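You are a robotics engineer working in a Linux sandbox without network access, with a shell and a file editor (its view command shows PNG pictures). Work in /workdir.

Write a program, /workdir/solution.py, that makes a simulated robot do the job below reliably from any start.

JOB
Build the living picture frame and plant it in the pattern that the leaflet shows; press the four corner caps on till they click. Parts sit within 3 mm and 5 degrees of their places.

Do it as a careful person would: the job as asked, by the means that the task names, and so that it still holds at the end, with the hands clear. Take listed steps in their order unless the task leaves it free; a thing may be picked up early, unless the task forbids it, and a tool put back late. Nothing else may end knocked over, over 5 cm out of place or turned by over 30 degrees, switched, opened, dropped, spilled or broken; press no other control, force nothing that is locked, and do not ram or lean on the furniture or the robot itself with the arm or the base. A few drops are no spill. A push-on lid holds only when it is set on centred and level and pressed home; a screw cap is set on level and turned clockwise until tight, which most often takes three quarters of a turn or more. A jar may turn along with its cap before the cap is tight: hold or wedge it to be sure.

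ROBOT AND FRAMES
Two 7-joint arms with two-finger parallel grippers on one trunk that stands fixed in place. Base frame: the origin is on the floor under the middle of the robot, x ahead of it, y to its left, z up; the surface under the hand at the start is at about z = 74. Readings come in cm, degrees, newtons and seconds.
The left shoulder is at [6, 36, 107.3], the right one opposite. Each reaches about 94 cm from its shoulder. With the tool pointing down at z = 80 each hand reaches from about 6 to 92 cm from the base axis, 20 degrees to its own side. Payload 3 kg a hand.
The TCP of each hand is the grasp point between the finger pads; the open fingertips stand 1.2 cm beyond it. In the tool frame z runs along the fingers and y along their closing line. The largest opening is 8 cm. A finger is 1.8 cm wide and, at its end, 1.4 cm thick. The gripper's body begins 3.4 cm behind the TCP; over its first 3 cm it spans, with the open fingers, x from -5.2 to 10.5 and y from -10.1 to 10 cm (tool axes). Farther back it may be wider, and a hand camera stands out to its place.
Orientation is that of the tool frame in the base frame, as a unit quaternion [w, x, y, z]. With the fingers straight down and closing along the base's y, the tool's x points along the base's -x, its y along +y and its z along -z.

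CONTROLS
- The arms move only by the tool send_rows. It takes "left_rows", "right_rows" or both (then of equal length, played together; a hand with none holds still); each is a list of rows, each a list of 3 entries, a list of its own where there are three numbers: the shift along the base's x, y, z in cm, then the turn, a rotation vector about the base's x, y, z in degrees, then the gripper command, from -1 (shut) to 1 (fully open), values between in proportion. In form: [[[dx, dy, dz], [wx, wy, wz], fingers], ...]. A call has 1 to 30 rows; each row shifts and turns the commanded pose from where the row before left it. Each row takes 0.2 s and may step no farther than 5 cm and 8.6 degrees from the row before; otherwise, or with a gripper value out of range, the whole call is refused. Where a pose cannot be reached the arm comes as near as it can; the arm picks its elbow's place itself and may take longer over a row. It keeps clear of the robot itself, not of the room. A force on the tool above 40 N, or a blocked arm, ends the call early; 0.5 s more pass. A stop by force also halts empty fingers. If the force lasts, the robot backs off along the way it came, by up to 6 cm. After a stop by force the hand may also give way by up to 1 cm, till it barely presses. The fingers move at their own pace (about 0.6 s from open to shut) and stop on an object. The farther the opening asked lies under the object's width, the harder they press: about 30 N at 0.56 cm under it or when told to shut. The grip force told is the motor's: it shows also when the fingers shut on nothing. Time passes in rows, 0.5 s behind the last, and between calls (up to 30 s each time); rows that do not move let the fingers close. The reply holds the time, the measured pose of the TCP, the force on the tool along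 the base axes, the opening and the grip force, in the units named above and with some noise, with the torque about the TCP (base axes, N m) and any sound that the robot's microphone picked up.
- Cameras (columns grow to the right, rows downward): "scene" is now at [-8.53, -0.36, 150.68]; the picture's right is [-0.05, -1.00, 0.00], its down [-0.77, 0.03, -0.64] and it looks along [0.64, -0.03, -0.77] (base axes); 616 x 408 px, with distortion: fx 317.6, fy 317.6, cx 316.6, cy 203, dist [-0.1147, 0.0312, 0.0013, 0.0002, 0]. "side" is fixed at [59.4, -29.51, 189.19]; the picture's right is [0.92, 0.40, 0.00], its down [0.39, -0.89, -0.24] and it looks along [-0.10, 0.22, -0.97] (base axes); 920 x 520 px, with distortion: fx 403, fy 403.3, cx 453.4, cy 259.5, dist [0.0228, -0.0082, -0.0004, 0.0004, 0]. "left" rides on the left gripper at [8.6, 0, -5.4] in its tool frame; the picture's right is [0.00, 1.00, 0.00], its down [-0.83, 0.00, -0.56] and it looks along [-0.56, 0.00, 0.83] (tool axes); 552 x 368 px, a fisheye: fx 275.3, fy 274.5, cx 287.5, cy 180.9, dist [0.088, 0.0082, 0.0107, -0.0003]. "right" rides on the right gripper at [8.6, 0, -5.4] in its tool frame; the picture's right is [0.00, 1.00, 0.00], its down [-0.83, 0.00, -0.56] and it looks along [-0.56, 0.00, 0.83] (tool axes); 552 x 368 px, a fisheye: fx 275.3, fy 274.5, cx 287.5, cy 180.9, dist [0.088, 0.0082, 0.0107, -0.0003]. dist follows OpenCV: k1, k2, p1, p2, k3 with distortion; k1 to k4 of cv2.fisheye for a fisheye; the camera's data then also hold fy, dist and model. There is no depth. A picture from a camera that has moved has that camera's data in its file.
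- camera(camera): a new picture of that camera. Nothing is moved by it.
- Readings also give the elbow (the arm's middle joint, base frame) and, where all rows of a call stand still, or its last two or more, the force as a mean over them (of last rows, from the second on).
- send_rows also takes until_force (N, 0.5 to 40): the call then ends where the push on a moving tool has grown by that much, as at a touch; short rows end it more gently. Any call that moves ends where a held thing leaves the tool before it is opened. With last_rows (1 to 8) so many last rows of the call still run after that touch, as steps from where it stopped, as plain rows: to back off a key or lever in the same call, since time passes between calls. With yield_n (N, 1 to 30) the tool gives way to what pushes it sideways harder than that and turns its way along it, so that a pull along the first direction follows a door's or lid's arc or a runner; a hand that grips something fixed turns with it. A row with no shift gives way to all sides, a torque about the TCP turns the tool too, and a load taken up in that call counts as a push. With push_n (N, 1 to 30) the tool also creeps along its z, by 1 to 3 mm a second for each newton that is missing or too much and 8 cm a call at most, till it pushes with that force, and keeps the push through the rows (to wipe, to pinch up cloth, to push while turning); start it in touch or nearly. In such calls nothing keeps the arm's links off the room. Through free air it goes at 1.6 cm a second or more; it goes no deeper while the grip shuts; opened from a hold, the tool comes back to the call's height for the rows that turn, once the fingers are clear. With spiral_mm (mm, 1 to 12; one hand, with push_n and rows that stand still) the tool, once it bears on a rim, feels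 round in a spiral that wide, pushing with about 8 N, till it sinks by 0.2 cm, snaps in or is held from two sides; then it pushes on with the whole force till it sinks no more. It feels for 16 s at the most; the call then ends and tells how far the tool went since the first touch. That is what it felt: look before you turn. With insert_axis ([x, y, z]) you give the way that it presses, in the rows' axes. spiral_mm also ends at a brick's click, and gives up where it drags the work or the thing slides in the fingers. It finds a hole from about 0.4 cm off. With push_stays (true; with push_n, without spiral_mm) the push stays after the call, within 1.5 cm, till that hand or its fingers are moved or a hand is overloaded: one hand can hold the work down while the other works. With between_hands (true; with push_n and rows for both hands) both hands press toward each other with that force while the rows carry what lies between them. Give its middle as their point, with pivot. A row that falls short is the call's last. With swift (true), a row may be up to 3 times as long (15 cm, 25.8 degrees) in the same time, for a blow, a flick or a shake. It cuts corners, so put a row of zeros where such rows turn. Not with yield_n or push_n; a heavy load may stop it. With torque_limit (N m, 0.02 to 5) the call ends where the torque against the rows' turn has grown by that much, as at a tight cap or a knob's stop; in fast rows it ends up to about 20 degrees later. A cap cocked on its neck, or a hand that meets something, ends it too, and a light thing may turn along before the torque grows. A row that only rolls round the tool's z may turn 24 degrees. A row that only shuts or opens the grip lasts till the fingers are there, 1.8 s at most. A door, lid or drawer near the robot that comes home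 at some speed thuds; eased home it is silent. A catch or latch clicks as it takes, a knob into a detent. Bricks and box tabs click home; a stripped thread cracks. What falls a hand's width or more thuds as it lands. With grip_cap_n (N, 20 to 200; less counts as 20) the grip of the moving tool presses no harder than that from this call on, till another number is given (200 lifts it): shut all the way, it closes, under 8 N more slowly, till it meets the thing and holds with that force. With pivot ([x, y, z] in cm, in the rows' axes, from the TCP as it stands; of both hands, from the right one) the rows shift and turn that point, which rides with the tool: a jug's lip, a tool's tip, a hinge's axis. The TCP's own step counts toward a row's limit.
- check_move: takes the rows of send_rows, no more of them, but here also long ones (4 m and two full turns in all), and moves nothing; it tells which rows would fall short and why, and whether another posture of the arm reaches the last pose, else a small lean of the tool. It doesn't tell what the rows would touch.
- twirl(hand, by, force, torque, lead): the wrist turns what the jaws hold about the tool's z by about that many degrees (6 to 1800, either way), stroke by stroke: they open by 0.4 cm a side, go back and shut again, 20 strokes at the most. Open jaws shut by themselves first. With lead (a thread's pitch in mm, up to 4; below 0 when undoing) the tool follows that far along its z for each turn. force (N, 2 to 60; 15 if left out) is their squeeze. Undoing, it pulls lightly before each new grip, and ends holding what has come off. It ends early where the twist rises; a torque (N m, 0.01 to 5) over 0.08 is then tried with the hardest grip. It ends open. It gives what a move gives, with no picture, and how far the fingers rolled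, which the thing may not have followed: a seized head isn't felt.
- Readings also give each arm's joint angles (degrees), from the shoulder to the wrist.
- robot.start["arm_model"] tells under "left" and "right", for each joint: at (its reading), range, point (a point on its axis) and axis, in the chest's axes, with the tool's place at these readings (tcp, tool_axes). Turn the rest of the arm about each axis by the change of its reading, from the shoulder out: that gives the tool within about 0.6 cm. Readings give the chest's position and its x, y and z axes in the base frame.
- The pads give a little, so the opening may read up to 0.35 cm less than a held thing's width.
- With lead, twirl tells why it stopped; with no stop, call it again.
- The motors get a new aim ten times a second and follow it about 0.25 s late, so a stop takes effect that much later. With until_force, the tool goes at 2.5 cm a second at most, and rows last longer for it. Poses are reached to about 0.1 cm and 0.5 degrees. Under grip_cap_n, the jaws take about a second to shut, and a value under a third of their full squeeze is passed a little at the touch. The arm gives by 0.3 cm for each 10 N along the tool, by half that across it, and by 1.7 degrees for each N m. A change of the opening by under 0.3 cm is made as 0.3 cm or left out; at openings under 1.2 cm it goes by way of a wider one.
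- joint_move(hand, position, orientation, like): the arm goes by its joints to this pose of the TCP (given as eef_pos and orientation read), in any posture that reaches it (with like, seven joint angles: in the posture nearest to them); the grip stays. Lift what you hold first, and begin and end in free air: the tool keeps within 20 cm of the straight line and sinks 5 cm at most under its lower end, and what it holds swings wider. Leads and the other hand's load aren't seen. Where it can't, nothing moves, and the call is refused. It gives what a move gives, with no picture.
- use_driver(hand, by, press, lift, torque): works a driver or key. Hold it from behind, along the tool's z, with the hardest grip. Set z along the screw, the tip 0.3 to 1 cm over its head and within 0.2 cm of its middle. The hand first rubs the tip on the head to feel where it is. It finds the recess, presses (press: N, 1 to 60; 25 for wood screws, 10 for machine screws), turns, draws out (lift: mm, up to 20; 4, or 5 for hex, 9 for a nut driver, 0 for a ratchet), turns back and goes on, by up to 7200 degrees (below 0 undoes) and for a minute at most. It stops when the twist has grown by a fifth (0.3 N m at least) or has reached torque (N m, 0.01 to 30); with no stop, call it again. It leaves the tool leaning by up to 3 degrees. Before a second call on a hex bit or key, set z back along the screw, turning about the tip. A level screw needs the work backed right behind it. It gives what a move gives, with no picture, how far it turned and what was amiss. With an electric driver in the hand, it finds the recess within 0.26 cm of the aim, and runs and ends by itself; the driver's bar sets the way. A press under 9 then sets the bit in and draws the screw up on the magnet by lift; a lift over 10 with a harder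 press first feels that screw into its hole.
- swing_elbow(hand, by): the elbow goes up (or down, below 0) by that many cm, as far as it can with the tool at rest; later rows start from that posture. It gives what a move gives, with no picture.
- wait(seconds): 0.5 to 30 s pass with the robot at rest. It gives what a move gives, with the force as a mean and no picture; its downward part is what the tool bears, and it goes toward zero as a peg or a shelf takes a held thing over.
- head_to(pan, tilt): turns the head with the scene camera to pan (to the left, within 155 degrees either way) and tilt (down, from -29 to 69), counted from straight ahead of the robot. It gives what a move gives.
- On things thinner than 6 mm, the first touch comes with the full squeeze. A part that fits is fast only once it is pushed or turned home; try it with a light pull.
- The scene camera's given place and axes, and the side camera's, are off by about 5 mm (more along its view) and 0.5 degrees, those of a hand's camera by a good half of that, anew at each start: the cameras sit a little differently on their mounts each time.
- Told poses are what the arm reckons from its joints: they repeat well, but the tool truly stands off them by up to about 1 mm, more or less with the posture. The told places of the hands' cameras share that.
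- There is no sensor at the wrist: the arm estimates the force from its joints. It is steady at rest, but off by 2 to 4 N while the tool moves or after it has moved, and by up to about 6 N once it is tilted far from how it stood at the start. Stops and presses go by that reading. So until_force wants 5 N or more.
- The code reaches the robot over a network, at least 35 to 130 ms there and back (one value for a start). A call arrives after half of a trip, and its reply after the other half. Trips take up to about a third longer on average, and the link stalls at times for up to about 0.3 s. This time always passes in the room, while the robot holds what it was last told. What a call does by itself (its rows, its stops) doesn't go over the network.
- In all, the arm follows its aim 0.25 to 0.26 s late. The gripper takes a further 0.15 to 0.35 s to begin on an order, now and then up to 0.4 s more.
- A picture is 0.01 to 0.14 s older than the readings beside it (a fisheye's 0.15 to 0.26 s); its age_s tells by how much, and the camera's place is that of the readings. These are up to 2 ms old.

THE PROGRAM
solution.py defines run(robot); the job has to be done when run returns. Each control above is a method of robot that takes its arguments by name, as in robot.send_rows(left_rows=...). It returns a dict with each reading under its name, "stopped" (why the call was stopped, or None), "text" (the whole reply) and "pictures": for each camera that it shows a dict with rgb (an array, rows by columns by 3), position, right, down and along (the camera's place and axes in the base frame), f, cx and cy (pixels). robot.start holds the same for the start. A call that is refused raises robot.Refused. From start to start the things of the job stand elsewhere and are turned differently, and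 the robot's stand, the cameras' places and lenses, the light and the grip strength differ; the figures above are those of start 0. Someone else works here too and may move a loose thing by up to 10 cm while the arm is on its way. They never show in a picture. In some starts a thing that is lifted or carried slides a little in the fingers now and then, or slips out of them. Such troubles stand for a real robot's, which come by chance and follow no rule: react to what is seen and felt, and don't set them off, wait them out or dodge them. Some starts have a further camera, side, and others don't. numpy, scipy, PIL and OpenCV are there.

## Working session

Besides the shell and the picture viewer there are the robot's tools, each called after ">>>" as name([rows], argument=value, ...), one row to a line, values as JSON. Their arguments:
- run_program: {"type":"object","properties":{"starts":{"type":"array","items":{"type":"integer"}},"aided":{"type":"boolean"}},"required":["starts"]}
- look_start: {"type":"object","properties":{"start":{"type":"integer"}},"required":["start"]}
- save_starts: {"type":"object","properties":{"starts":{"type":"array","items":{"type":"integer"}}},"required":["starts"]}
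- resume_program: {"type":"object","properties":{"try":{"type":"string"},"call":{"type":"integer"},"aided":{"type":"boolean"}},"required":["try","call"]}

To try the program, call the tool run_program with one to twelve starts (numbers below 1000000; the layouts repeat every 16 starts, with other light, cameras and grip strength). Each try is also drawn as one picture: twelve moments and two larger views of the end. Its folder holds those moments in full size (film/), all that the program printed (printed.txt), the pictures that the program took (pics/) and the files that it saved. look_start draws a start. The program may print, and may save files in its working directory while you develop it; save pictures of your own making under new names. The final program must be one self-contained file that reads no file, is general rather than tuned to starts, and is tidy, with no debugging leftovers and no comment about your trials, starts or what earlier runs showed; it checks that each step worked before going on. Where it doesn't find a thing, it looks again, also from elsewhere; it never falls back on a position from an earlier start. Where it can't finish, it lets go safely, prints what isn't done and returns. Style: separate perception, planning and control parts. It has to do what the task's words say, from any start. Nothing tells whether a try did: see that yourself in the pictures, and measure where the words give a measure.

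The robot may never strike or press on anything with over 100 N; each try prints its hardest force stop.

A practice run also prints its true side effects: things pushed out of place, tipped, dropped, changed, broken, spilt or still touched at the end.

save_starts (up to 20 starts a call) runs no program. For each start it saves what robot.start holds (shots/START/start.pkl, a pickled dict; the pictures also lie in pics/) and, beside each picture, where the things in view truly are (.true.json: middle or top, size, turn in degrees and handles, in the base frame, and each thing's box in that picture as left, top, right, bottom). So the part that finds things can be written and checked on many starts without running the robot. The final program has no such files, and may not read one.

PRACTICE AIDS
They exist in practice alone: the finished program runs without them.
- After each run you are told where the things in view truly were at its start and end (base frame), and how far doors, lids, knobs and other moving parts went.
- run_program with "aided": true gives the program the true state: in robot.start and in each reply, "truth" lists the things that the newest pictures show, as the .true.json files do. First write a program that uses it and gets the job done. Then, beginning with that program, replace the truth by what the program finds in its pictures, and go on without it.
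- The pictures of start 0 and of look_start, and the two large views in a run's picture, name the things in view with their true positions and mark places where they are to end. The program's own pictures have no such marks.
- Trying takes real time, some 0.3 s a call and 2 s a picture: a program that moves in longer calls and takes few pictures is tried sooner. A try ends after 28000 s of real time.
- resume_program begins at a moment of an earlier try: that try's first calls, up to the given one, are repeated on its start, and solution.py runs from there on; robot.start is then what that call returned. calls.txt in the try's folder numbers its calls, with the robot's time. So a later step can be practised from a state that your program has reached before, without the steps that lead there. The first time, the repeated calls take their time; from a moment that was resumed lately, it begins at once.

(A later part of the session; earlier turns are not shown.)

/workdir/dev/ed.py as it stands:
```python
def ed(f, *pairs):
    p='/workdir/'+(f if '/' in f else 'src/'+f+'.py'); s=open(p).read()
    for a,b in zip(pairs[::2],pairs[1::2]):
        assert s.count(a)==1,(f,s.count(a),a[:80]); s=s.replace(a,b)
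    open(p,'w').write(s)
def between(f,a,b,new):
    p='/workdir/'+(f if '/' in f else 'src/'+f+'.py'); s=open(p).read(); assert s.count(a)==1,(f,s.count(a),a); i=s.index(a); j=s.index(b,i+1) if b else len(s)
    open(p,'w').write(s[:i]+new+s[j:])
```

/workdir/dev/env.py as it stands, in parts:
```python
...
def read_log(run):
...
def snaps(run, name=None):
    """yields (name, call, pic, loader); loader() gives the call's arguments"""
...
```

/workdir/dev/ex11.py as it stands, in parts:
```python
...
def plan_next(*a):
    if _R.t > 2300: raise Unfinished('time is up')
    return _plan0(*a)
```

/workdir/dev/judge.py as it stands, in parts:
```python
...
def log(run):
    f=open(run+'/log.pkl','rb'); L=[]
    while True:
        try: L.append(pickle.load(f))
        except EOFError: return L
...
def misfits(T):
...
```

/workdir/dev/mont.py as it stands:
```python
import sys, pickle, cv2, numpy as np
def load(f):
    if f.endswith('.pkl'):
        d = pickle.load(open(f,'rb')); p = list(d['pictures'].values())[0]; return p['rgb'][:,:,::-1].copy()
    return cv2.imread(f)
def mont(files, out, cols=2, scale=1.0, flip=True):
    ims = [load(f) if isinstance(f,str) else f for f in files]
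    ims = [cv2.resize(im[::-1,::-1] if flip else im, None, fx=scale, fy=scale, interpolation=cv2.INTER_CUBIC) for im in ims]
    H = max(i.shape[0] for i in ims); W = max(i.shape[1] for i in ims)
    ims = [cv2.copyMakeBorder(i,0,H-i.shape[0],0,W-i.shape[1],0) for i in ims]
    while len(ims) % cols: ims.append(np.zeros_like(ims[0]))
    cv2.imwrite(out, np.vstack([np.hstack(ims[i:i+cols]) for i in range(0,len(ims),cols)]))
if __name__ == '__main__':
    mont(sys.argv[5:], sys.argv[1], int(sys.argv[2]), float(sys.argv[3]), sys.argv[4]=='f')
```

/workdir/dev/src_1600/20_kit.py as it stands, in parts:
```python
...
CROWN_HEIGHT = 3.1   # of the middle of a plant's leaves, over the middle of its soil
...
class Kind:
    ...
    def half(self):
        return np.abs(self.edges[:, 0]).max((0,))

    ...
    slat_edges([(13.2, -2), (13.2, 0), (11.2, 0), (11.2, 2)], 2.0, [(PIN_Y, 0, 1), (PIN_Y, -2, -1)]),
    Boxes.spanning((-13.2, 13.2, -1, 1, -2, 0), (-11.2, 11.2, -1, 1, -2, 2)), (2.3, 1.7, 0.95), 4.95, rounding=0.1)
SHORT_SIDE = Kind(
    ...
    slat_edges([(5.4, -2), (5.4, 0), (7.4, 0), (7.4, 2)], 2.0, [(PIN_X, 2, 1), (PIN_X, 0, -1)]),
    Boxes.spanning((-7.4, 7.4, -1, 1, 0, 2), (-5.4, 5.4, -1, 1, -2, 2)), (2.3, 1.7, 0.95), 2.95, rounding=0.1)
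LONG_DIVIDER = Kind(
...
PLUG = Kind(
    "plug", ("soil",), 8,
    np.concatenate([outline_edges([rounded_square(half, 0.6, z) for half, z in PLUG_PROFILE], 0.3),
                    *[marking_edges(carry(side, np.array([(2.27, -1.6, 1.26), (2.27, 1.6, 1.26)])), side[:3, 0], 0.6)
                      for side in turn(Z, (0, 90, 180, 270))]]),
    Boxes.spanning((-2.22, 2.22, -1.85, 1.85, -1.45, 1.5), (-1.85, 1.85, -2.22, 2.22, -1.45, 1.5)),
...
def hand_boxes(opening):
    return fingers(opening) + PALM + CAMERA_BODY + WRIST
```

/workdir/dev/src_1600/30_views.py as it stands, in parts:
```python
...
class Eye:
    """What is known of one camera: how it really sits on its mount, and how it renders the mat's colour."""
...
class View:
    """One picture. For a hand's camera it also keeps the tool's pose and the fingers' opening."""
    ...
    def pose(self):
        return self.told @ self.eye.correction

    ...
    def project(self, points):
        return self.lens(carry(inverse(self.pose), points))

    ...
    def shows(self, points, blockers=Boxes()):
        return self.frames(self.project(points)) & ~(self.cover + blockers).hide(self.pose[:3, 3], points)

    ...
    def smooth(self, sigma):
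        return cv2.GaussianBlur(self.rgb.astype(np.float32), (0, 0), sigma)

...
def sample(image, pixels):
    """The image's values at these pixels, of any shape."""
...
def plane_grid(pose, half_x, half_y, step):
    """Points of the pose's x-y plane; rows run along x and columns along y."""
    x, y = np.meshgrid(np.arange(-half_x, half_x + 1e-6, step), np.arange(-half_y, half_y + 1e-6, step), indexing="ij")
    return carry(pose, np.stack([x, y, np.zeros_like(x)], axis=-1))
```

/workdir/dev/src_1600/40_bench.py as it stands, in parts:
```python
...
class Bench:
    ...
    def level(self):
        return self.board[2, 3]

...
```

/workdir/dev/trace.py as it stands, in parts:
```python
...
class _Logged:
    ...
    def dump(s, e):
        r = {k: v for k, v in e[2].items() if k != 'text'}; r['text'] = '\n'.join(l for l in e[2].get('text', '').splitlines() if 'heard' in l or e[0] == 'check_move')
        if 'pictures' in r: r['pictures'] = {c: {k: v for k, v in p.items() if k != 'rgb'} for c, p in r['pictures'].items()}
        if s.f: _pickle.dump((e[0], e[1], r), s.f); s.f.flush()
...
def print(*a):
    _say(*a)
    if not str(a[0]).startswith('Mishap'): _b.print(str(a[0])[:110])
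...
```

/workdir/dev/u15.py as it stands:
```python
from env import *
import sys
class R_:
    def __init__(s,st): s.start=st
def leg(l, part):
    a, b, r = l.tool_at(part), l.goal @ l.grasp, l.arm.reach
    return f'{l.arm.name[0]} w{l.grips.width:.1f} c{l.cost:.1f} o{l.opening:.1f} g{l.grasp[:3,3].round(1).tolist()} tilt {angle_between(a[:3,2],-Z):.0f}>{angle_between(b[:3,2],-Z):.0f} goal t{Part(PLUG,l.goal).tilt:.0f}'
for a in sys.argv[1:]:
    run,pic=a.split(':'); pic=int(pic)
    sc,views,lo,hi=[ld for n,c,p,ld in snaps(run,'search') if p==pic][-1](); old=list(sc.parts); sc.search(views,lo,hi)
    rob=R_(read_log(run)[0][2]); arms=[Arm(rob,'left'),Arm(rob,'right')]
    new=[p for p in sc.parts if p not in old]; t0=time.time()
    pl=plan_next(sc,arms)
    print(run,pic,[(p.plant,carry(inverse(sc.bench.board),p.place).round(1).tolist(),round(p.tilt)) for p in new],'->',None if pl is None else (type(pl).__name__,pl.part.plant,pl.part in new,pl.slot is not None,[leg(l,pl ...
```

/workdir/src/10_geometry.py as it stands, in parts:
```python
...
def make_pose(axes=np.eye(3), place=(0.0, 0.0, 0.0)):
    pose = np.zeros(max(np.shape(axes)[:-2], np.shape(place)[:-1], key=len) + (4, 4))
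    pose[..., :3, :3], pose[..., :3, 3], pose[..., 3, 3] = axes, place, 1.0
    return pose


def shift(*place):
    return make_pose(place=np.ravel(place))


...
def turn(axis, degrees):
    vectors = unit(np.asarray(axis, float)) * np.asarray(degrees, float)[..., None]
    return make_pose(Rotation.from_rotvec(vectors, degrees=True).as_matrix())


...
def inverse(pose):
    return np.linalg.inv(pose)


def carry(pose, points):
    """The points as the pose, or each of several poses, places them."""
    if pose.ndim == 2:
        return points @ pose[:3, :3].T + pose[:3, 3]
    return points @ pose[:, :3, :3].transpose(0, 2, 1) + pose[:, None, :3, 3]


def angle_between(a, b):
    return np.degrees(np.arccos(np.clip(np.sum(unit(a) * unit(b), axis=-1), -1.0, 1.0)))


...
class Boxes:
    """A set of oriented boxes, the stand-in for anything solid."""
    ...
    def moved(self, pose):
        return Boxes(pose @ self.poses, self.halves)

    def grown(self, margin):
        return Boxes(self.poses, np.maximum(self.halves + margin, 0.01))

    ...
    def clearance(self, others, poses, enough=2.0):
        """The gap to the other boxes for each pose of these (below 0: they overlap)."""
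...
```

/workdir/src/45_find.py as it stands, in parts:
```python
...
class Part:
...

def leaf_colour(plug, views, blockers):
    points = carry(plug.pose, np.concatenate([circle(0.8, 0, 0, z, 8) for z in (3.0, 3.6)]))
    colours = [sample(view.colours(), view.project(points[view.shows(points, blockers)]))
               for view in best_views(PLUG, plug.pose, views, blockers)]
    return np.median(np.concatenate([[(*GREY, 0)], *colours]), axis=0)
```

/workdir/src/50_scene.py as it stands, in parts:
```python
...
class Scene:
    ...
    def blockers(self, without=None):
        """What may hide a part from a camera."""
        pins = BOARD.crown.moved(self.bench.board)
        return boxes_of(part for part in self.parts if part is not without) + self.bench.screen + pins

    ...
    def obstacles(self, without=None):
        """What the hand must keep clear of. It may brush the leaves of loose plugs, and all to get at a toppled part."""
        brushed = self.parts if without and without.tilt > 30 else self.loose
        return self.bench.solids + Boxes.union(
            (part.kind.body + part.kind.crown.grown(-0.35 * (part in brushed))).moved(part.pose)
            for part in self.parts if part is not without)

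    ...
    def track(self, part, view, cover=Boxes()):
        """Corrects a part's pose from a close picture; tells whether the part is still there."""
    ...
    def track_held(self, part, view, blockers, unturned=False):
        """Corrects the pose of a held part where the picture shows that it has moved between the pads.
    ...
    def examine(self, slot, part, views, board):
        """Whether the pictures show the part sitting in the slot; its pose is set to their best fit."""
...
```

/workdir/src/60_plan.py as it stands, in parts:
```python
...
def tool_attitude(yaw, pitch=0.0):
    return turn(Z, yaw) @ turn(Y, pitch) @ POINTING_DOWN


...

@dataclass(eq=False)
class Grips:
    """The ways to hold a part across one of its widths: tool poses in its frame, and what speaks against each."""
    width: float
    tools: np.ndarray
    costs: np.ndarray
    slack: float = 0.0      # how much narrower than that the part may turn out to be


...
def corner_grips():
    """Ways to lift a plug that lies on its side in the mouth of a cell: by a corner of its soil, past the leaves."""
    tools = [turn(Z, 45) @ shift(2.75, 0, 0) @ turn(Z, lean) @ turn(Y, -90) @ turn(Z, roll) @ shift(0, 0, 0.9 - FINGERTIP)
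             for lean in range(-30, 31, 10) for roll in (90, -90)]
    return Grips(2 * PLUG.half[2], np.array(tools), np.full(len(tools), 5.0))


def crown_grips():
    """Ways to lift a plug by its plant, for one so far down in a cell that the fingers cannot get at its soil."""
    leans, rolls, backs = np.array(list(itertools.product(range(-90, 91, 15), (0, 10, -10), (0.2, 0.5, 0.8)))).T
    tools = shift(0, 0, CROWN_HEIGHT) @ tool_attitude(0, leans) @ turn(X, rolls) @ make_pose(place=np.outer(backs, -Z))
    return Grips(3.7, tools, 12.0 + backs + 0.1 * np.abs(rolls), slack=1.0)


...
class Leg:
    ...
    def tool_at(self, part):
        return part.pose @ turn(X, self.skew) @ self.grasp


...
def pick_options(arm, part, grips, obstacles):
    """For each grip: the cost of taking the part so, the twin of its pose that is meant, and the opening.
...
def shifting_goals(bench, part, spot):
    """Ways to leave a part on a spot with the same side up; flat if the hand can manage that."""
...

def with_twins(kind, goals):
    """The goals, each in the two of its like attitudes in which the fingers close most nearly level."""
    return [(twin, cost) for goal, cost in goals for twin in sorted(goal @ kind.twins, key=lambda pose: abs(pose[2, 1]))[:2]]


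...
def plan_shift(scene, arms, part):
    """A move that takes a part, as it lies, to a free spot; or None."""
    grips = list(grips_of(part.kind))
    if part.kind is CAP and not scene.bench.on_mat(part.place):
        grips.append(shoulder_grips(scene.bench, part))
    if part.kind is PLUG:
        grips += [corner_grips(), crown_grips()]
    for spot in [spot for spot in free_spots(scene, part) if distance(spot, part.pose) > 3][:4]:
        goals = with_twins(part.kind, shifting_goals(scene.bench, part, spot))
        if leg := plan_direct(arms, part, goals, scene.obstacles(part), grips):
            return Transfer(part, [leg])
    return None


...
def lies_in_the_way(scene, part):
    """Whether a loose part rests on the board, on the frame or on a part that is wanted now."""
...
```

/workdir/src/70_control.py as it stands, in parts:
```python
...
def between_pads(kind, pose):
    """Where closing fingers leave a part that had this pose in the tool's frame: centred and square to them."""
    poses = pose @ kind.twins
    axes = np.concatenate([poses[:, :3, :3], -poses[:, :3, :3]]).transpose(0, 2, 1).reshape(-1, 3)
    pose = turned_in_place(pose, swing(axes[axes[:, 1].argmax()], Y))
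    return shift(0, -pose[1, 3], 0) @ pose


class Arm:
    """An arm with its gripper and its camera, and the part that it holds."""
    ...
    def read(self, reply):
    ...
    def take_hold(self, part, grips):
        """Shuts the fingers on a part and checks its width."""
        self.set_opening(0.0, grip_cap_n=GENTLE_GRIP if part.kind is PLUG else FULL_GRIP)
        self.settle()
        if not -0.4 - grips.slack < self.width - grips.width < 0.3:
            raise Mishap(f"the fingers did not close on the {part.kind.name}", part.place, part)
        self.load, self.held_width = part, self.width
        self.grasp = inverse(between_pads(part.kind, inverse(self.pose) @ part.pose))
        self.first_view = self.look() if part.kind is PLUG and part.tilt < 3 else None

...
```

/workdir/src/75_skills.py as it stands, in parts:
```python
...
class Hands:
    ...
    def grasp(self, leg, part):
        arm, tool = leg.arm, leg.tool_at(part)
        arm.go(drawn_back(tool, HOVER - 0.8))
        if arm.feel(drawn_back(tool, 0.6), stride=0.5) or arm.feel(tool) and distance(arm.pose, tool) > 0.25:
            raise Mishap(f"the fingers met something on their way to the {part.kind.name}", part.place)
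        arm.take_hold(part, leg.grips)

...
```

```bash
cd /workdir; cat > /tmp/t.py <<'EOF'
import sys; sys.path.insert(0,'/workdir/dev'); sys.argv=sys.argv[:1]
from u15 import *
run,pic='036_start81',97
sc,=[ld for n,c,p,ld in snaps(run,'plan') if p==pic][-1]()
rob=R_(read_log(run)[0][2]); arms=[Arm(rob,'left'),Arm(rob,'right')]
part=[p for p in sc.loose if p.plant=='green' and p.tilt>30][0]; ob=sc.obstacles(part)
print(inverse(sc.bench.board)@part.pose, carry(inverse(sc.bench.board),carry(part.pose,Z*CROWN_HEIGHT)), lies_in_the_way(sc,part))
for g in (corner_grips(),crown_grips()):
    tools=((part.pose@PLUG.twins)[:,None]@g.tools).reshape(-1,4,4); tools=tools[tools[:,2,2]<-.57]
    gap=hand_boxes(g.width+.7).clearance(ob,tools,1.0)
    for t,x in sorted(zip(tools,gap),key=lambda e:-e[1])[:6:2]: print(round(x,2),carry(inverse(sc.bench.board),t[:3,3]),t[:3,2],t[:3,1])
    for a in arms: print(pick_options(a,part,g,ob)[0].min())
EOF
python3 /tmp/t.py
```

```text
[[-0.12  0.26 -0.96 -1.77]
 [-0.68 -0.73 -0.11 -2.94]
 [-0.72  0.64  0.27  4.07]
 [ 0.    0.    0.    1.  ]] [-4.74 -3.28  4.89] True
-0.32 [-0.96 -2.93  7.  ] [-0.22 -0.31 -0.93] [ 0.96  0.12 -0.27]
-0.34 [-0.97 -2.89  6.98] [-0.18 -0.47 -0.86] [-0.96 -0.12  0.27]
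-0.35 [-0.95 -2.99  7.01] [-0.25 -0.14 -0.96] [ 0.96  0.12 -0.27]
inf
inf
-1.08 [-4.61 -2.85  5.55] [-0.16 -0.54 -0.82] [-0.24  0.83 -0.5 ]
-1.25 [-4.81 -2.89  5.59] [ 0.09 -0.49 -0.87] [-0.28  0.82 -0.49]
-1.25 [-4.66 -3.01  5.31] [-0.16 -0.54 -0.82] [-0.24  0.83 -0.5 ]
inf
inf
```

```bash
cd /workdir; cat > /tmp/e.py <<'EOF'
import sys; sys.path.insert(0,'/workdir/dev')
from ed import *
between('60_plan','def crown_grips','@dataclass','''def level_twins(kind, pose):
    """The two of a pose's like attitudes in which fingers that close along its y are most nearly level."""
    return sorted(pose @ kind.twins, key=lambda twin: abs(twin[2, 1]))[:2]


def crown_grips(plug):
    """Ways to lift a plug by its plant, for one so far down in a cell that the fingers cannot get at its soil."""
    ways = itertools.product(range(0, 360, 15), (0, 20, -20), (0, 10, -10), (0.3, 0.8))
    yaws, leans, rolls, backs = np.array(list(ways)).T
    tools = tool_attitude(yaws, leans) @ turn(X, rolls) @ make_pose(place=np.outer(backs, -Z))
    tools = inverse(level_twins(PLUG, plug.pose)[0]) @ shift(carry(plug.pose, Z * CROWN_HEIGHT)) @ tools
    askew = np.abs(tools[:, 2, 1])
    return Grips(3.7, tools[askew < 0.25], (12 + backs + 6 * askew)[askew < 0.25], slack=1.0)


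''')
between('60_plan','def with_twins','@dataclass','')
ed('60_plan','crown_grips()]','crown_grips(part)]',
'''        goals = with_twins(part.kind, shifting_goals(scene.bench, part, spot))
''','''        goals = [(twin, cost) for goal, cost in shifting_goals(scene.bench, part, spot)
                 for twin in level_twins(part.kind, goal)]
''',
'''    slack: float = 0.0      # how much narrower than that the part may turn out to be
''','''    slack: float = 0.0      # for a hold on leaves rather than on flat faces: how much narrower it may turn out
''')
ed('70_control','''        self.grasp = inverse(between_pads(part.kind, inverse(self.pose) @ part.pose))
''','''        held = inverse(self.pose) @ part.pose
        self.grasp = inverse(held if grips.slack else between_pads(part.kind, held))
''')
ed('20_kit','(2.3, 1.7, 0.95), 4.95','(2.3, 1.7, 0.95, 0.62), 4.95','(2.3, 1.7, 0.95), 2.95','(2.3, 1.7, 0.95, 0.62), 2.95')
EOF
python3 /tmp/e.py
cat > dev/u16.py <<'EOF'
"""re-plan at plan snaps: run:pic"""
from env import *
import sys
class R_:
    def __init__(s,st): s.start=st
def leg(l, part):
    a, b, r = l.tool_at(part), l.goal @ l.grasp, l.arm.reach
    return f'{l.arm.name[0]} w{l.grips.width:.1f} c{l.cost:.1f} o{l.opening:.1f} k{l.skew:.0f} g{l.grasp[:3,3].round(1).tolist()} tilt {angle_between(a[:3,2],-Z):.0f}>{angle_between(b[:3,2],-Z):.0f} goal t{Part(PLUG,l.goal).tilt:.0f}'
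def load(run,pic):
    sc,=[ld for n,c,p,ld in snaps(run,'plan') if p==pic][-1](); rob=R_(read_log(run)[0][2]); return sc,[Arm(rob,'left'),Arm(rob,'right')]
if __name__=='__main__':
  for a in sys.argv[1:]:
    run,pic=a.split(':'); sc,arms=load(run,int(pic)); t0=time.time(); pl=plan_next(sc,arms)
    print(a,None if pl is None else (type(pl).__name__,pl.part.plant,pl.part.kind.name,round(pl.part.tilt),pl.slot is not None,[leg(l,pl.part) for l in getattr(pl,'legs',[])]),'%.0fs'%(time.time()-t0),flush=True)
EOF
(python3 dev/u16.py 036_start81:97 036_start81:107 036_start81:124 036_start85:32 > /tmp/o1 2>&1 & python3 dev/u15.py 034_start77:76 034_start78:155 034_start76:203 033_start64:107 034_start76:114 > /tmp/o2 2>&1; wait); cat /tmp/o1 /tmp/o2; grep -h "g\[" runs/036_start8[234678]/trace.txt | grep "None" | cut -c1-170
```

```text
036_start81:97 ('Transfer', 'green', 'plug', 75, False, ['l w3.7 c16.7 o5.9 k0 g[-0.6, 0.5, 3.3] tilt 0>0 goal t75']) 2s
036_start81:107 ('Transfer', 'green', 'plug', 75, False, ['l w3.7 c16.8 o5.9 k0 g[-0.6, 0.5, 3.3] tilt 0>0 goal t75']) 3s
036_start81:124 ('Transfer', 'green', 'plug', 75, False, ['l w3.7 c17.4 o5.0 k0 g[-0.6, 0.5, 3.3] tilt 0>0 goal t75']) 3s
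036_start85:32 ('Transfer', '', 'long side', 90, True, ['l w4.0 c12.1 o6.2 k0 g[-6.3, 1.6, 0.0] tilt 0>45 goal t45', 'r w2.0 c0.0 o4.2 k0 g[6.3, -0.0, 0.9] tilt 90>0 goal t0']) 10s
034_start77 76 [('blue', [3.1, 3.2, 2.5], 41)] -> ('Transfer', 'blue', True, False, ['l w3.7 c15.2 o5.9 g[0.3, -0.0, 3.8] tilt 20>21 goal t0']) 3s
034_start78 155 [('gold', [-2.7, 3.1, 2.7], 50)] -> ('Transfer', 'gold', True, False, ['l w3.7 c16.5 o5.9 g[-0.1, -0.6, 3.6] tilt 0>40 goal t90']) 3s
034_start76 203 [('blue', [-3.3, -3.1, 2.4], 43)] -> ('Transfer', 'blue', True, False, ['r w3.7 c16.2 o5.0 g[0.1, 0.3, 3.8] tilt 20>23 goal t0']) 4s
033_start64 107 [('gold', [2.7, -2.6, 2.3], 46)] -> ('Transfer', 'gold', False, True, ['l w4.5 c2.0 o6.7 g[-0.0, 0.0, 1.8] tilt 0>0 goal t0']) 2s
034_start76 114 [('blue', [-3.3, -3.1, 2.4], 38)] -> ('Transfer', 'gold', False, False, ['l w3.7 c12.3 o5.9 g[0.0, 0.0, 3.4] tilt 1>1 goal t0']) 20s
[670 p111 1037s] PLAN 1.4s green plug [61.5, 11.8, 81.7] t84 -> None l c6.3 o6.7 k0 g[0.0, 1.0, 0.9] yaw 2>-90 tilt 34>20
[786 p132 1219s] PLAN 1.8s blue plug [59.5, 21.3, 77.1] t85 -> None l c6.3 o6.7 k0 g[0.0, 1.4, 0.8] yaw -90>-135 tilt 25>30
[506 p78 783s] PLAN 2.6s blue plug [60.3, 3.9, 78.4] t48 -> None l c16.7 o5.9 k0 g[-0.6, 0.0, 3.7] yaw -94>-49 tilt 3>3
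[592 p96 935s] PLAN 2.6s blue plug [60.2, 3.9, 78.4] t46 -> None r c18.3 o5.9 k0 g[-0.6, 0.0, 3.7] yaw 85>40 tilt 1>1
[799 p133 1250s] PLAN 1.6s blue plug [57.0, 0.3, 81.8] t74 -> None r c5.3 o6.7 k0 g[1.5, -0.0, 1.7] yaw -20>45 tilt 34>10
[303 p52 477s] PLAN 3.9s cap [66.5, -18.7, 75.7] t180 -> None r c9.4 o4.0 k0 g[0.3, 0.6, -1.0] yaw -63>135 tilt 50>30
[338 p58 540s] PLAN 14.6s cap [48.9, -15.6, 75.7] t90 -> None r c1.8 o4.0 k0 g[0.0, 0.9, -0.2] yaw -46>59 tilt 10>10
[370 p64 606s] PLAN 3.9s cap [60.8, -17.3, 75.8] t90 -> None r c9.3 o4.0 k0 g[0.0, 1.0, 0.3] yaw 60>-45 tilt 30>30
[283 p47 448s] PLAN 2.2s cap [49.7, -38.7, 75.6] t180 -> None r c17.6 o4.0 k0 g[0.2, -0.6, -0.9] yaw 24>90 tilt 20>50
[548 p88 853s] PLAN 1.3s gold plug [71.1, 15.9, 82.6] t48 -> None l c2.9 o6.7 k0 g[-0.0, -0.6, 1.8] yaw 60>-45 tilt 28>10
[754 p125 1174s] PLAN 1.0s blue plug [63.0, 20.5, 77.0] t85 -> None l c6.3 o6.7 k0 g[0.0, 1.0, 0.9] yaw -94>-45 tilt 35>20
[472 p76 745s] PLAN 1.2s purple plug [66.9, 0.6, 82.1] t87 -> None l c6.3 o6.7 k0 g[1.4, 0.0, 0.8] yaw 8>-135 tilt 29>30
[622 p103 999s] PLAN 1.2s green plug [64.0, -12.6, 80.4] t70 -> None r c7.6 o5.2 k0 g[-2.2, -2.1, -0.0] yaw 11>23 tilt 29>25
[776 p130 1252s] PLAN 1.9s green plug [53.0, -10.6, 77.1] t85 -> None r c6.8 o6.7 k0 g[0.0, 1.4, 0.8] yaw 114>-45 tilt 25>30
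[505 p86 794s] PLAN 3.4s blue plug [65.3, 3.3, 78.4] t30 -> None l c13.9 o5.9 k0 g[-0.0, -0.1, 3.6] yaw -94>-3 tilt 16>15
[972 p180 1510s] PLAN 1.7s gold plug [59.5, 3.7, 80.6] t91 -> None l c8.3 o5.2 k0 g[2.1, -2.2, -0.0] yaw -35>25 tilt 22>35
[1062 p196 1665s] PLAN 1.5s gold plug [47.9, 1.5, 77.2] t86 -> None l c7.8 o5.8 k0 g[-1.4, 0.0, 0.8] yaw -64>-90 tilt 26>30
```

```bash
cd /workdir; cat > /tmp/e.py <<'EOF'
import sys; sys.path.insert(0,'/workdir/dev')
from ed import *
ed('60_plan','''    ways = itertools.product(range(0, 360, 15), (0, 20, -20), (0, 10, -10), (0.3, 0.8))
''','''    ways = itertools.product(range(0, 360, 15), (0, 15, -15, 30, -30), (0, 10, -10), (0.4, 0.85))
''')
EOF
python3 /tmp/e.py;  (python3 dev/u16.py 036_start81:97 036_start83:78 036_start88:86 > /tmp/o1 2>&1 & python3 dev/u15.py 033_start64:107 034_start76:114 > /tmp/o2 2>&1; wait); cat /tmp/o1 /tmp/o2
cat > dev/u17.py <<'EOF'
"""accuracy of the plug's measured offset in examine"""
from env import *
from judge import misfits
import sys
rows=[]
for run in sorted(os.path.basename(r) for a in sys.argv[2:] for r in glob.glob(f'/workdir/runs/{a}*')):
    L=read_log(run); pics=[r for n,kw,r in L if n=='camera']; T=L[-1][2].get('truth')
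    if not T or 'built and planted' not in open('/workdir/runs/'+run+'/trace.txt').read(): continue
    M=[m for m in misfits(T['things'] if isinstance(T,dict) else T) if m[0]=='plug']; last={}
    for n,c,p,ld in snaps(run,'examine'):
        sc,slot,part,views,board=ld()
        if slot.kind is not PLUG: continue
        if sc.examine(slot,part,views,board): last[tuple(slot.pose[:2,3].round(1))]=(p,len(views),(inverse(board@slot.pose)@part.pose)[:2,3],carry(inverse(board@slot.pose),views[0].pose[:3,3]))
    for k,(p,nv,e,eye) in last.items():
        m=min(M,key=lambda m:np.linalg.norm(m[2]-k)); rows.append((run,p,nv,k,e,m[3],eye))
pickle.dump(rows,open(sys.argv[1],'wb'))
EOF
(python3 dev/u17.py /tmp/a1.pkl 032 034 & python3 dev/u17.py /tmp/a2.pkl 036 031 ; wait); python3 - <<'EOF'
import pickle,numpy as np
np.set_printoptions(precision=2,suppress=True)
R=pickle.load(open('/tmp/a1.pkl','rb'))+pickle.load(open('/tmp/a2.pkl','rb'))
E=np.array([r[4] for r in R]); T=np.array([r[5] for r in R]); print(len(R),'err mean',(E-T).mean(0),'sd',(E-T).std(0),'true sd',T.std(0),'est sd',E.std(0),'corr',[np.corrcoef(E[:,i],T[:,i])[0,1] for i in (0,1)])
for r in sorted(R,key=lambda r:-np.linalg.norm(r[5]))[:10]: print(r[0],r[1],r[2],'est',r[4],'true',r[5],r[6])
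print()
for r in sorted(R,key=lambda r:-np.linalg.norm(r[4]))[:10]: print(r[0],r[1],r[2],'est',r[4],'true',r[5],r[6])
EOF
```

```text
036_start81:97 ('Transfer', 'green', 'plug', 75, False, ['l w3.7 c16.8 o5.9 k0 g[-0.6, 0.5, 3.3] tilt 0>0 goal t75']) 3s
036_start83:78 ('Transfer', 'blue', 'plug', 0, True, ['l w4.5 c1.8 o6.7 k0 g[-0.0, -0.3, 1.8] tilt 10>10 goal t0']) 3s
036_start88:86 ('Transfer', 'blue', 'plug', 30, False, ['l w3.7 c14.2 o5.9 k0 g[0.0, -0.2, 3.9] tilt 18>14 goal t0']) 8s
033_start64 107 [('gold', [2.7, -2.6, 2.3], 46)] -> ('Transfer', 'gold', True, False, ['r w3.7 c16.9 o5.9 g[0.1, 0.6, 3.7] tilt 0>0 goal t46']) 3s
034_start76 114 [('blue', [-3.3, -3.1, 2.4], 38)] -> ('Transfer', 'gold', False, False, ['l w3.7 c12.4 o5.9 g[0.0, 0.0, 3.5] tilt 1>1 goal t0']) 35s
145 err mean [-0.04  0.02] sd [0.08 0.09] true sd [0.07 0.07] est sd [0.06 0.07] corr [np.float64(0.328179049122187), np.float64(0.1160382774016422)]
034_start74 100 4 est [-0.2  0.1] true [-0.27  0.27] [-3.9   1.79 24.76]
034_start75 98 4 est [-0.18  0.1 ] true [0.07 0.34] [-3.68  0.96 23.89]
032_start60 96 1 est [-0.03  0.12] true [0.26 0.04] [-0.31  8.79 17.53]
032_start59 117 1 est [0.08 0.14] true [0.21 0.  ] [ 0.12  8.71 17.52]
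036_start84 167 1 est [0.15 0.13] true [0.2  0.01] [-0.29  7.36 18.45]
036_start83 112 1 est [0.   0.04] true [ 0.17 -0.09] [ 0.23  8.92 16.35]
032_start60 81 2 est [-0.16  0.06] true [ 0.03 -0.18] [-0.42 10.05 15.03]
036_start87 120 1 est [-0.01  0.01] true [0.07 0.16] [-10.01   0.27  15.25]
036_start83 144 1 est [-0.01  0.08] true [0.07 0.15] [-0.09 -8.72 16.64]
032_start56 108 1 est [-0.   -0.04] true [ 0.15 -0.07] [-0.06  8.71 16.81]

034_start74 100 4 est [-0.2  0.1] true [-0.27  0.27] [-3.9   1.79 24.76]
034_start75 98 4 est [-0.18  0.1 ] true [0.07 0.34] [-3.68  0.96 23.89]
036_start84 167 1 est [0.15 0.13] true [0.2  0.01] [-0.29  7.36 18.45]
032_start41 151 1 est [-0.05  0.18] true [-0.08  0.12] [-0.19  8.7  15.8 ]
034_start80 127 1 est [0.18 0.01] true [0.06 0.04] [-10.1    0.16  14.58]
032_start55 93 1 est [-0.17 -0.07] true [-0.03 -0.  ] [-8.72 -0.01 16.15]
032_start44 95 1 est [ 0.17 -0.01] true [0.07 0.04] [-8.41 -0.1  15.76]
032_start41 140 2 est [-0.17 -0.01] true [-0.07  0.12] [-8.68 -0.15 15.84]
032_start60 81 2 est [-0.16  0.06] true [ 0.03 -0.18] [-0.42 10.05 15.03]
034_start74 172 1 est [ 0.03 -0.16] true [-0.   -0.06] [ 0.   -8.93 17.5 ]
```

```bash
cd /workdir; cat > dev/u18.py <<'EOF'
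"""plug landing offset by specks"""
from env import *
from judge import misfits
import sys
def soil_picture(view, pose, blockers, half):
    grid = plane_grid(pose @ shift(0, 0, PLUG.half[2]), half, half, 0.04)
    cover = blockers + PLUG.crown.grown(0.1).moved(pose)
    seen = view.shows(grid.reshape(-1, 3), cover).reshape(grid.shape[:2])
    light = np.log(sample(view.smooth(0.5).mean(2), view.project(grid)) + 8).astype(np.float32)
    return cv2.GaussianBlur(light, (0, 0), 1.2) - cv2.GaussianBlur(light, (0, 0), 4), seen
def landing(before, held, after, seat, blockers):
    seat = min(seat @ PLUG.twins, key=lambda twin: angle_between(twin[:3, 0], held[:3, 0]))
    first, seen = soil_picture(before, held, Boxes(), 1.92)
    best = []
    for yaw in range(-6, 7, 2):
        pose = seat @ turn(Z, yaw)
        second, shown = soil_picture(after, pose, blockers, 2.4)
        mask = cv2.erode(np.uint8(seen & shown[12:-12, 12:-12]), np.ones((5, 5)))
        m = np.nan_to_num(cv2.matchTemplate(second, first, cv2.TM_CCOEFF_NORMED, mask=mask), posinf=0)
        best.append((m.max(), carry(pose, np.r_[(np.array(np.unravel_index(m.argmax(), m.shape)) - 12) * 0.04, 0]), yaw, mask.sum() * .0016, (first*mask, second)))
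    return max(best, key=lambda b: b[0])
if __name__=='__main__':
  rows=[]
  for run in sorted(os.path.basename(r) for a in sys.argv[2:] for r in glob.glob(f'/workdir/runs/{a}*')):
    L=read_log(run); T=L[-1][2].get('truth')
    if not T or 'built and planted' not in open('/workdir/runs/'+run+'/trace.txt').read(): continue
    M=[m for m in misfits(T['things'] if isinstance(T,dict) else T) if m[0]=='plug']; last={}; held=None
    for n,c,p,ld in snaps(run):
        if n=='track_held': held=(p,ld)
        if n!='examine' or held is None or p-held[0]!=2: continue
        sc,slot,part,views,board=ld()
        if slot.kind is not PLUG: continue
        A=held[1](); A[0].track_held(*A[1:]); seat=board@slot.pose
        s,place,yaw,area,ims=landing(A[2],A[1].pose,views[0],seat,sc.blockers(part))
        last[tuple(slot.pose[:2,3].round(1))]=(p,s,carry(inverse(seat),place)[:2],yaw,area,ims)
    for k,(p,s,e,yaw,area,ims) in last.items():
        m=min(M,key=lambda m:np.linalg.norm(m[2]-k)); rows.append((run,p,s,k,e,m[3],yaw,area,ims))
  pickle.dump(rows,open(sys.argv[1],'wb'))
EOF
cat > dev/u19.py <<'EOF'
import pickle,numpy as np,cv2
np.set_printoptions(precision=2,suppress=True)
R=pickle.load(open('/tmp/a1.pkl','rb'))+pickle.load(open('/tmp/a2.pkl','rb'))
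S=np.array([r[2] for r in R]); print('score pct',np.percentile(S,[0,5,25,50,75]),'area',np.percentile([r[7] for r in R],[0,5,50,100]))
for lo in (0,.5,.6,.7):
    E=np.array([r[4] for r in R])[S>lo]; T=np.array([r[5] for r in R])[S>lo]; print(lo,len(E),'err mean',(E-T).mean(0),'sd',(E-T).std(0),'true sd',T.std(0),'est sd',E.std(0),'corr',np.array([np.corrcoef(E[:,i],T[:,i])[0,1] for i in (0,1)]))
for key in (5,4):
    for r in sorted(R,key=lambda r:-np.linalg.norm(r[key]))[:9]: print(r[0],r[1],'%.2f'%r[2],'est',r[4],'true',r[5],r[6],'%.1f'%r[7])
    print()
f=lambda a:cv2.resize(np.uint8(np.clip(128+a*500,0,255)),(180,180))
R.sort(key=lambda r:r[2]); P=R[:7]+R[len(R)//2:][:7]
cv2.imwrite('/tmp/a.png',np.vstack([np.hstack([np.vstack([f(np.pad(r[8][0],12)),f(r[8][1])]) for r in P[i:i+7]]) for i in (0,7)]))
EOF
(python3 dev/u18.py /tmp/a1.pkl 032 034 & python3 dev/u18.py /tmp/a2.pkl 036 031 ; wait); python3 dev/u19.py
```

```text
score pct [0.38 0.65 0.77 0.81 0.86] area [1.12 1.46 1.59 2.31]
0 144 err mean [-0.01 -0.02] sd [0.08 0.07] true sd [0.06 0.06] est sd [0.08 0.08] corr [0.47 0.56]
0.5 141 err mean [-0.01 -0.02] sd [0.08 0.07] true sd [0.06 0.06] est sd [0.08 0.08] corr [0.48 0.57]
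0.6 139 err mean [-0.02 -0.01] sd [0.07 0.06] true sd [0.06 0.06] est sd [0.08 0.08] corr [0.49 0.62]
0.7 130 err mean [-0.01 -0.01] sd [0.07 0.06] true sd [0.07 0.06] est sd [0.07 0.07] corr [0.51 0.6 ]
032_start60 96 0.82 est [0.16 0.01] true [0.26 0.04] 2 1.5
032_start59 117 0.84 est [ 0.2  -0.03] true [0.21 0.  ] 2 1.5
036_start84 167 0.82 est [0.01 0.16] true [0.2  0.01] -4 1.3
036_start83 112 0.77 est [ 0.04 -0.12] true [ 0.17 -0.09] -2 1.6
032_start60 80 0.70 est [-0.28 -0.33] true [ 0.03 -0.18] -6 1.9
036_start87 120 0.76 est [0.16 0.04] true [0.07 0.16] 0 1.9
036_start83 144 0.78 est [-0.    0.12] true [0.07 0.15] 0 1.6
032_start56 108 0.80 est [ 0.17 -0.19] true [ 0.15 -0.07] 2 1.6
032_start41 161 0.53 est [ 0.46 -0.21] true [0.11 0.12] -6 2.2

032_start41 161 0.53 est [ 0.46 -0.21] true [0.11 0.12] -6 2.2
032_start60 80 0.70 est [-0.28 -0.33] true [ 0.03 -0.18] -6 1.9
034_start78 150 0.72 est [0.22 0.22] true [0.09 0.04] 6 1.8
036_start82 127 0.71 est [-0.26 -0.17] true [-0.03  0.  ] -6 1.6
032_start56 108 0.80 est [ 0.17 -0.19] true [ 0.15 -0.07] 2 1.6
032_start55 108 0.80 est [0.2  0.11] true [0.06 0.1 ] -2 1.5
032_start55 118 0.73 est [-0.17 -0.15] true [-0.   -0.04] -2 1.8
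034_start80 127 0.74 est [0.19 0.09] true [0.06 0.04] 4 1.9
032_start59 117 0.84 est [ 0.2  -0.03] true [0.21 0.  ] 2 1.5
```

View /tmp/a.png

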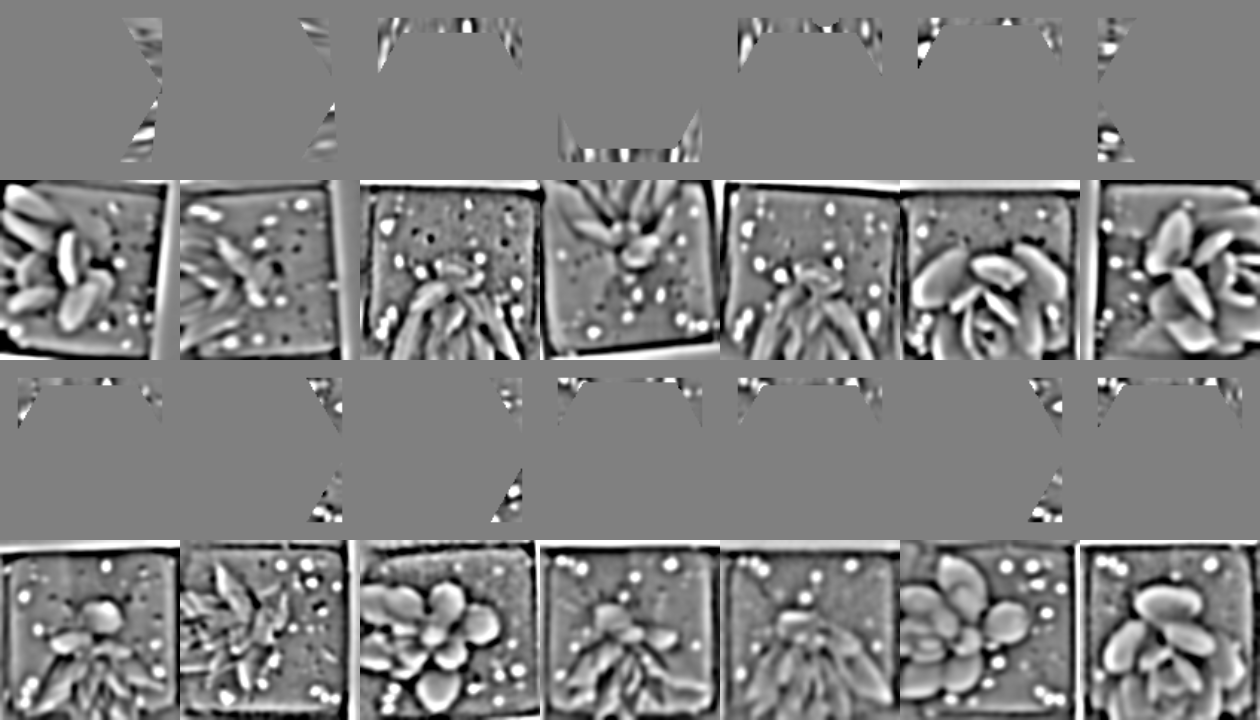

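```bash
cd /workdir; python3 - <<'EOF'
s=open('dev/u18.py').read()
s=s.replace("    seat = min(seat @ PLUG.twins, key=lambda twin: angle_between(twin[:3, 0], held[:3, 0]))\n","")
s=s.replace("for yaw in range(-6, 7, 2):","for yaw in (np.arange(0,360,90)[:,None]+np.arange(-6, 7, 2)).ravel():")
s=s.replace("        m = np.nan_to_num(","        if mask.sum() * .0016 < 1.5: continue\n        m = np.nan_to_num(")
s=s.replace("PLUG.crown.grown(0.1)","PLUG.crown.grown(GROW)").replace("import sys\n","import sys\nGROW=float(os.environ.get('GROW',-.1))\n",1)
s=s.replace("if n=='track_held': held=(p,ld)","if n=='track': held=(p,ld)").replace("p-held[0]!=2","p-held[0]!=4")
s=s.replace("A[0].track_held(*A[1:])","A[0].track(*A[1:])").replace("return max(best, key=lambda b: b[0])","return max(best, key=lambda b: b[0], default=(0,seat[:3,3],0,0,(first,second)))")
open('dev/u18.py','w').write(s)
EOF
(python3 dev/u18.py /tmp/a1.pkl 032 034 & python3 dev/u18.py /tmp/a2.pkl 036 031 ; wait); python3 dev/u19.py
```

```text
Still running in the background as job /tmp/bash_jobs.1000/bc59302c2c2a (pid 13783).
```

View /tmp/a.png

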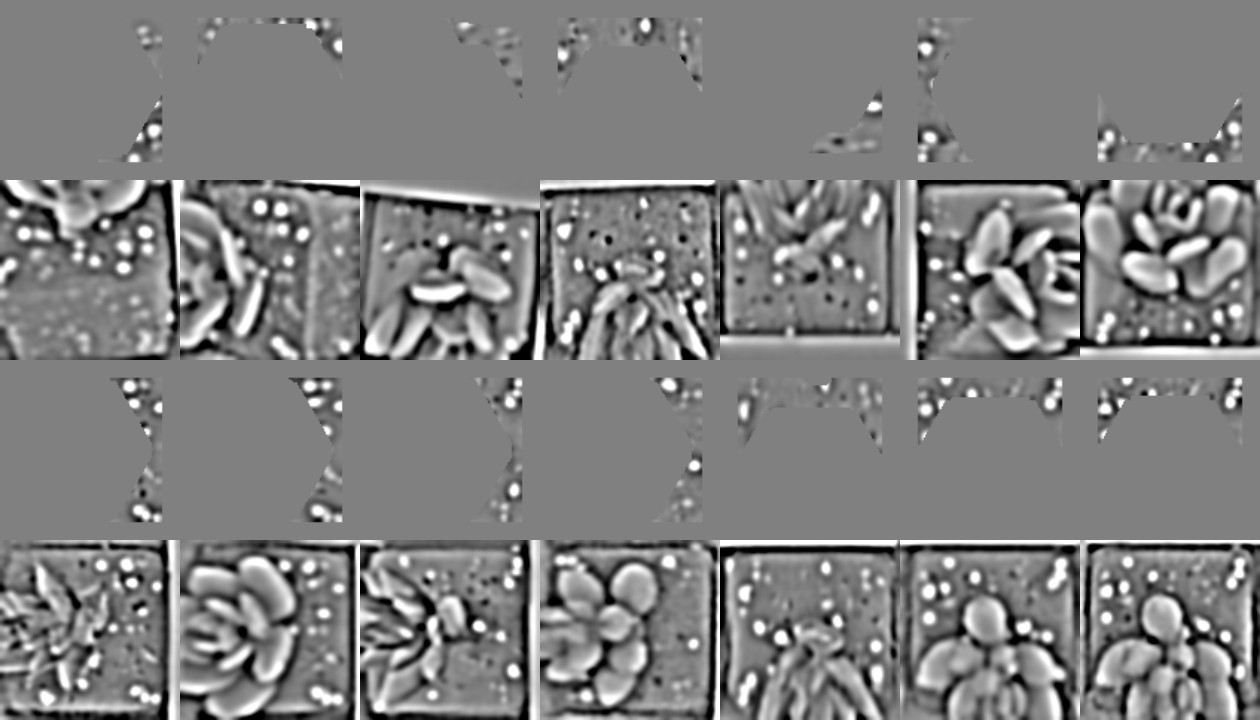

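```bash
J=/tmp/bash_jobs.1000/bc59302c2c2a; cat $J/rc 2>/dev/null; cat $J/stdout $J/stderr 2>/dev/null; ps aux | grep u18 | head
```

```text
0
score pct [0.22 0.65 0.81 0.85 0.88] area [1.55 2.67 3.   4.04]
0 146 err mean [-0.01  0.  ] sd [0.08 0.1 ] true sd [0.07 0.09] est sd [0.08 0.07] corr [0.46 0.24]
0.5 143 err mean [-0.01 -0.  ] sd [0.06 0.06] true sd [0.06 0.06] est sd [0.07 0.07] corr [0.63 0.62]
0.6 140 err mean [-0.01 -0.  ] sd [0.05 0.05] true sd [0.06 0.06] est sd [0.06 0.06] corr [0.67 0.67]
0.7 133 err mean [-0.01 -0.  ] sd [0.05 0.05] true sd [0.07 0.06] est sd [0.06 0.06] corr [0.68 0.7 ]
034_start78 155 0.22 est [-0.35  0.18] true [ 0.22 -0.76] 86 1.9
034_start74 92 0.29 est [ 0. -0.] true [-0.27  0.27] 4 1.7
032_start60 96 0.88 est [0.2 0. ] true [0.26 0.04] 270 3.0
032_start59 117 0.86 est [ 0.2  -0.04] true [0.21 0.  ] 90 3.0
036_start84 167 0.85 est [0.16 0.04] true [0.2  0.01] 0 2.4
036_start83 112 0.88 est [ 0.04 -0.08] true [ 0.17 -0.09] -2 2.9
032_start60 80 0.82 est [-0.   -0.12] true [ 0.03 -0.18] 0 3.4
036_start87 120 0.69 est [0.12 0.08] true [0.07 0.16] 90 3.3
036_start83 144 0.87 est [-0.04  0.08] true [0.07 0.15] 270 3.0

032_start69 102 0.59 est [0.32 0.4 ] true [0.05 0.05] 180 1.5
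034_start78 155 0.22 est [-0.35  0.18] true [ 0.22 -0.76] 86 1.9
036_start84 99 0.77 est [ 0.2  -0.09] true [ 0.1  -0.09] -2 2.9
032_start56 108 0.87 est [ 0.08 -0.2 ] true [ 0.15 -0.07] 90 3.0
032_start41 179 0.34 est [-0.19 -0.06] true [-0.08  0.02] 6 1.6
032_start59 117 0.86 est [ 0.2  -0.04] true [0.21 0.  ] 90 3.0
032_start60 96 0.88 est [0.2 0. ] true [0.26 0.04] 270 3.0
032_start41 161 0.81 est [0.2 0. ] true [0.11 0.12] 180 3.9
034_start78 150 0.79 est [0.16 0.09] true [0.09 0.04] 92 3.4

agent    13817  0.0  0.0   4320  2644 ?        S    17:02   0:00 grep u18
```

```bash
cd /workdir; cat > /tmp/e.py <<'EOF'
import sys; sys.path.insert(0,'/workdir/dev')
from ed import *
ed('45_find','''def leaf_colour(''','''def landing_error(before, pose, after, seat):
    """How far from its seat a plug lies, by the specks that an earlier view shows of it at that pose; 0 if none match."""
    step, play, top = 0.04, 12, shift(0, 0, PLUG.half[2])
    grid = plane_grid(pose @ top, 1.8, 1.8, step)
    bare = before.shows(grid.reshape(-1, 3), PLUG.crown.grown(-0.05).moved(pose)).reshape(grid.shape[:2])
    pattern, specks, results = sample(before.specks(), before.project(grid)), after.specks(), [(0.65, 0.0)]
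    for yaw in range(-6, 7, 2):
        grid = plane_grid(seat @ turn(Z, yaw) @ top, 1.8 + play * step, 1.8 + play * step, step)
        match = cv2.matchTemplate(sample(specks, after.project(grid)), pattern, cv2.TM_CCOEFF_NORMED, mask=np.uint8(bare))
        _, likeness, _, spot = cv2.minMaxLoc(np.nan_to_num(match))
        results.append((likeness, step * np.hypot(*np.subtract(spot, play))))
    return max(results)[1]


def leaf_colour(''')
EOF
python3 /tmp/e.py
cat > dev/u20.py <<'EOF'
"""collect (before, pose, after, seat, truth) for landing_error"""
from env import *
from judge import misfits
import sys
rows=[]
for run in sorted(os.path.basename(r) for a in sys.argv[2:] for r in glob.glob(f'/workdir/runs/{a}*')):
    L=read_log(run); T=L[-1][2].get('truth')
    if not T or 'built and planted' not in open('/workdir/runs/'+run+'/trace.txt').read(): continue
    M=[m for m in misfits(T['things'] if isinstance(T,dict) else T) if m[0]=='plug']; last={}; tr=None
    for n,c,p,ld in snaps(run):
        if n=='track': tr=(p,ld)
        if n!='examine' or tr is None or p-tr[0]!=4: continue
        sc,slot,part,views,board=ld()
        if slot.kind is not PLUG or len(views)>1: continue
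        A=tr[1](); A[0].track(*A[1:]); seat=min(board@slot.pose@PLUG.twins,key=lambda t:angle_between(t[:3,0],part.pose[:3,0]))
        for v in (A[2],views[0]): v.__dict__.pop('shares',None); v.__dict__.pop('sharp',None)
        pk=lambda v:dict(v.__dict__,eye=v.eye.__dict__,cover=v.cover.__dict__)
        last[tuple(slot.pose[:2,3].round(1))]=(p,pk(A[2]),A[1].pose,pk(views[0]),seat)
    for k,e in last.items():
        m=min(M,key=lambda m:np.linalg.norm(m[2]-k)); rows.append((run,*e,m[3]))
pickle.dump(rows,open(sys.argv[1],'wb'))
EOF
cat > dev/u21.py <<'EOF'
from env import *
import env
def up(d):
    v=View.__new__(View); v.__dict__=dict(d); v.eye=Eye(); v.eye.__dict__=d['eye']; v.cover=Boxes(**d['cover']); return v
R=pickle.load(open('/tmp/b1.pkl','rb'))+pickle.load(open('/tmp/b2.pkl','rb')); out=[]; t0=time.time()
for run,p,b,pose,a,seat,t in R:
    b,a=up(b),up(a); d=np.r_[np.random.default_rng(p).normal(size=2),0]; d*=.3/np.linalg.norm(d)
    out.append((landing_error(b,pose,a,seat),np.linalg.norm(t),landing_error(b,pose,a,shift(np.r_[t,0]+d)@seat),run,p))
E=np.array([o[:3] for o in out]); print(len(E),'%.2fs each'%((time.time()-t0)/len(E)/2),'unmatched',(E[:,2]==0).sum(),'at true .3:',np.percentile(E[E[:,2]>0,2],[0,5,25,50,75,95,100]))
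for k in (0,1): print([(round(o[0],2),round(float(o[1]),2),o[3][4:],o[4]) for o in sorted(out,key=lambda o:-o[k])[:8]])
EOF
(timeout 500 python3 dev/u20.py /tmp/b1.pkl 032 034 & timeout 500 python3 dev/u20.py /tmp/b2.pkl 036 031 ; wait); timeout 70 python3 dev/u21.py
```

```text
144 0.08s each unmatched 10 at true .3: [0.14 0.24 0.28 0.3  0.34 0.38 0.43]
[(np.float64(0.27), 0.13, 'start84', 99), (np.float64(0.22), 0.16, 'start56', 108), (np.float64(0.2), 0.21, 'start59', 117), (np.float64(0.2), 0.16, 'start41', 161), (np.float64(0.2), 0.26, 'start60', 96), (np.float64(0.2), 0.14, 'start74', 155), (np.float64(0.18), 0.1, 'start78', 150), (np.float64(0.18), 0.1, 'start87', 97)]
[(np.float64(0.2), 0.26, 'start60', 96), (np.float64(0.2), 0.21, 'start59', 117), (np.float64(0.16), 0.2, 'start84', 167), (np.float64(0.09), 0.19, 'start83', 112), (np.float64(0.12), 0.19, 'start60', 80), (np.float64(0.11), 0.17, 'start87', 120), (np.float64(0.09), 0.17, 'start83', 144), (np.float64(0.22), 0.16, 'start56', 108)]
```

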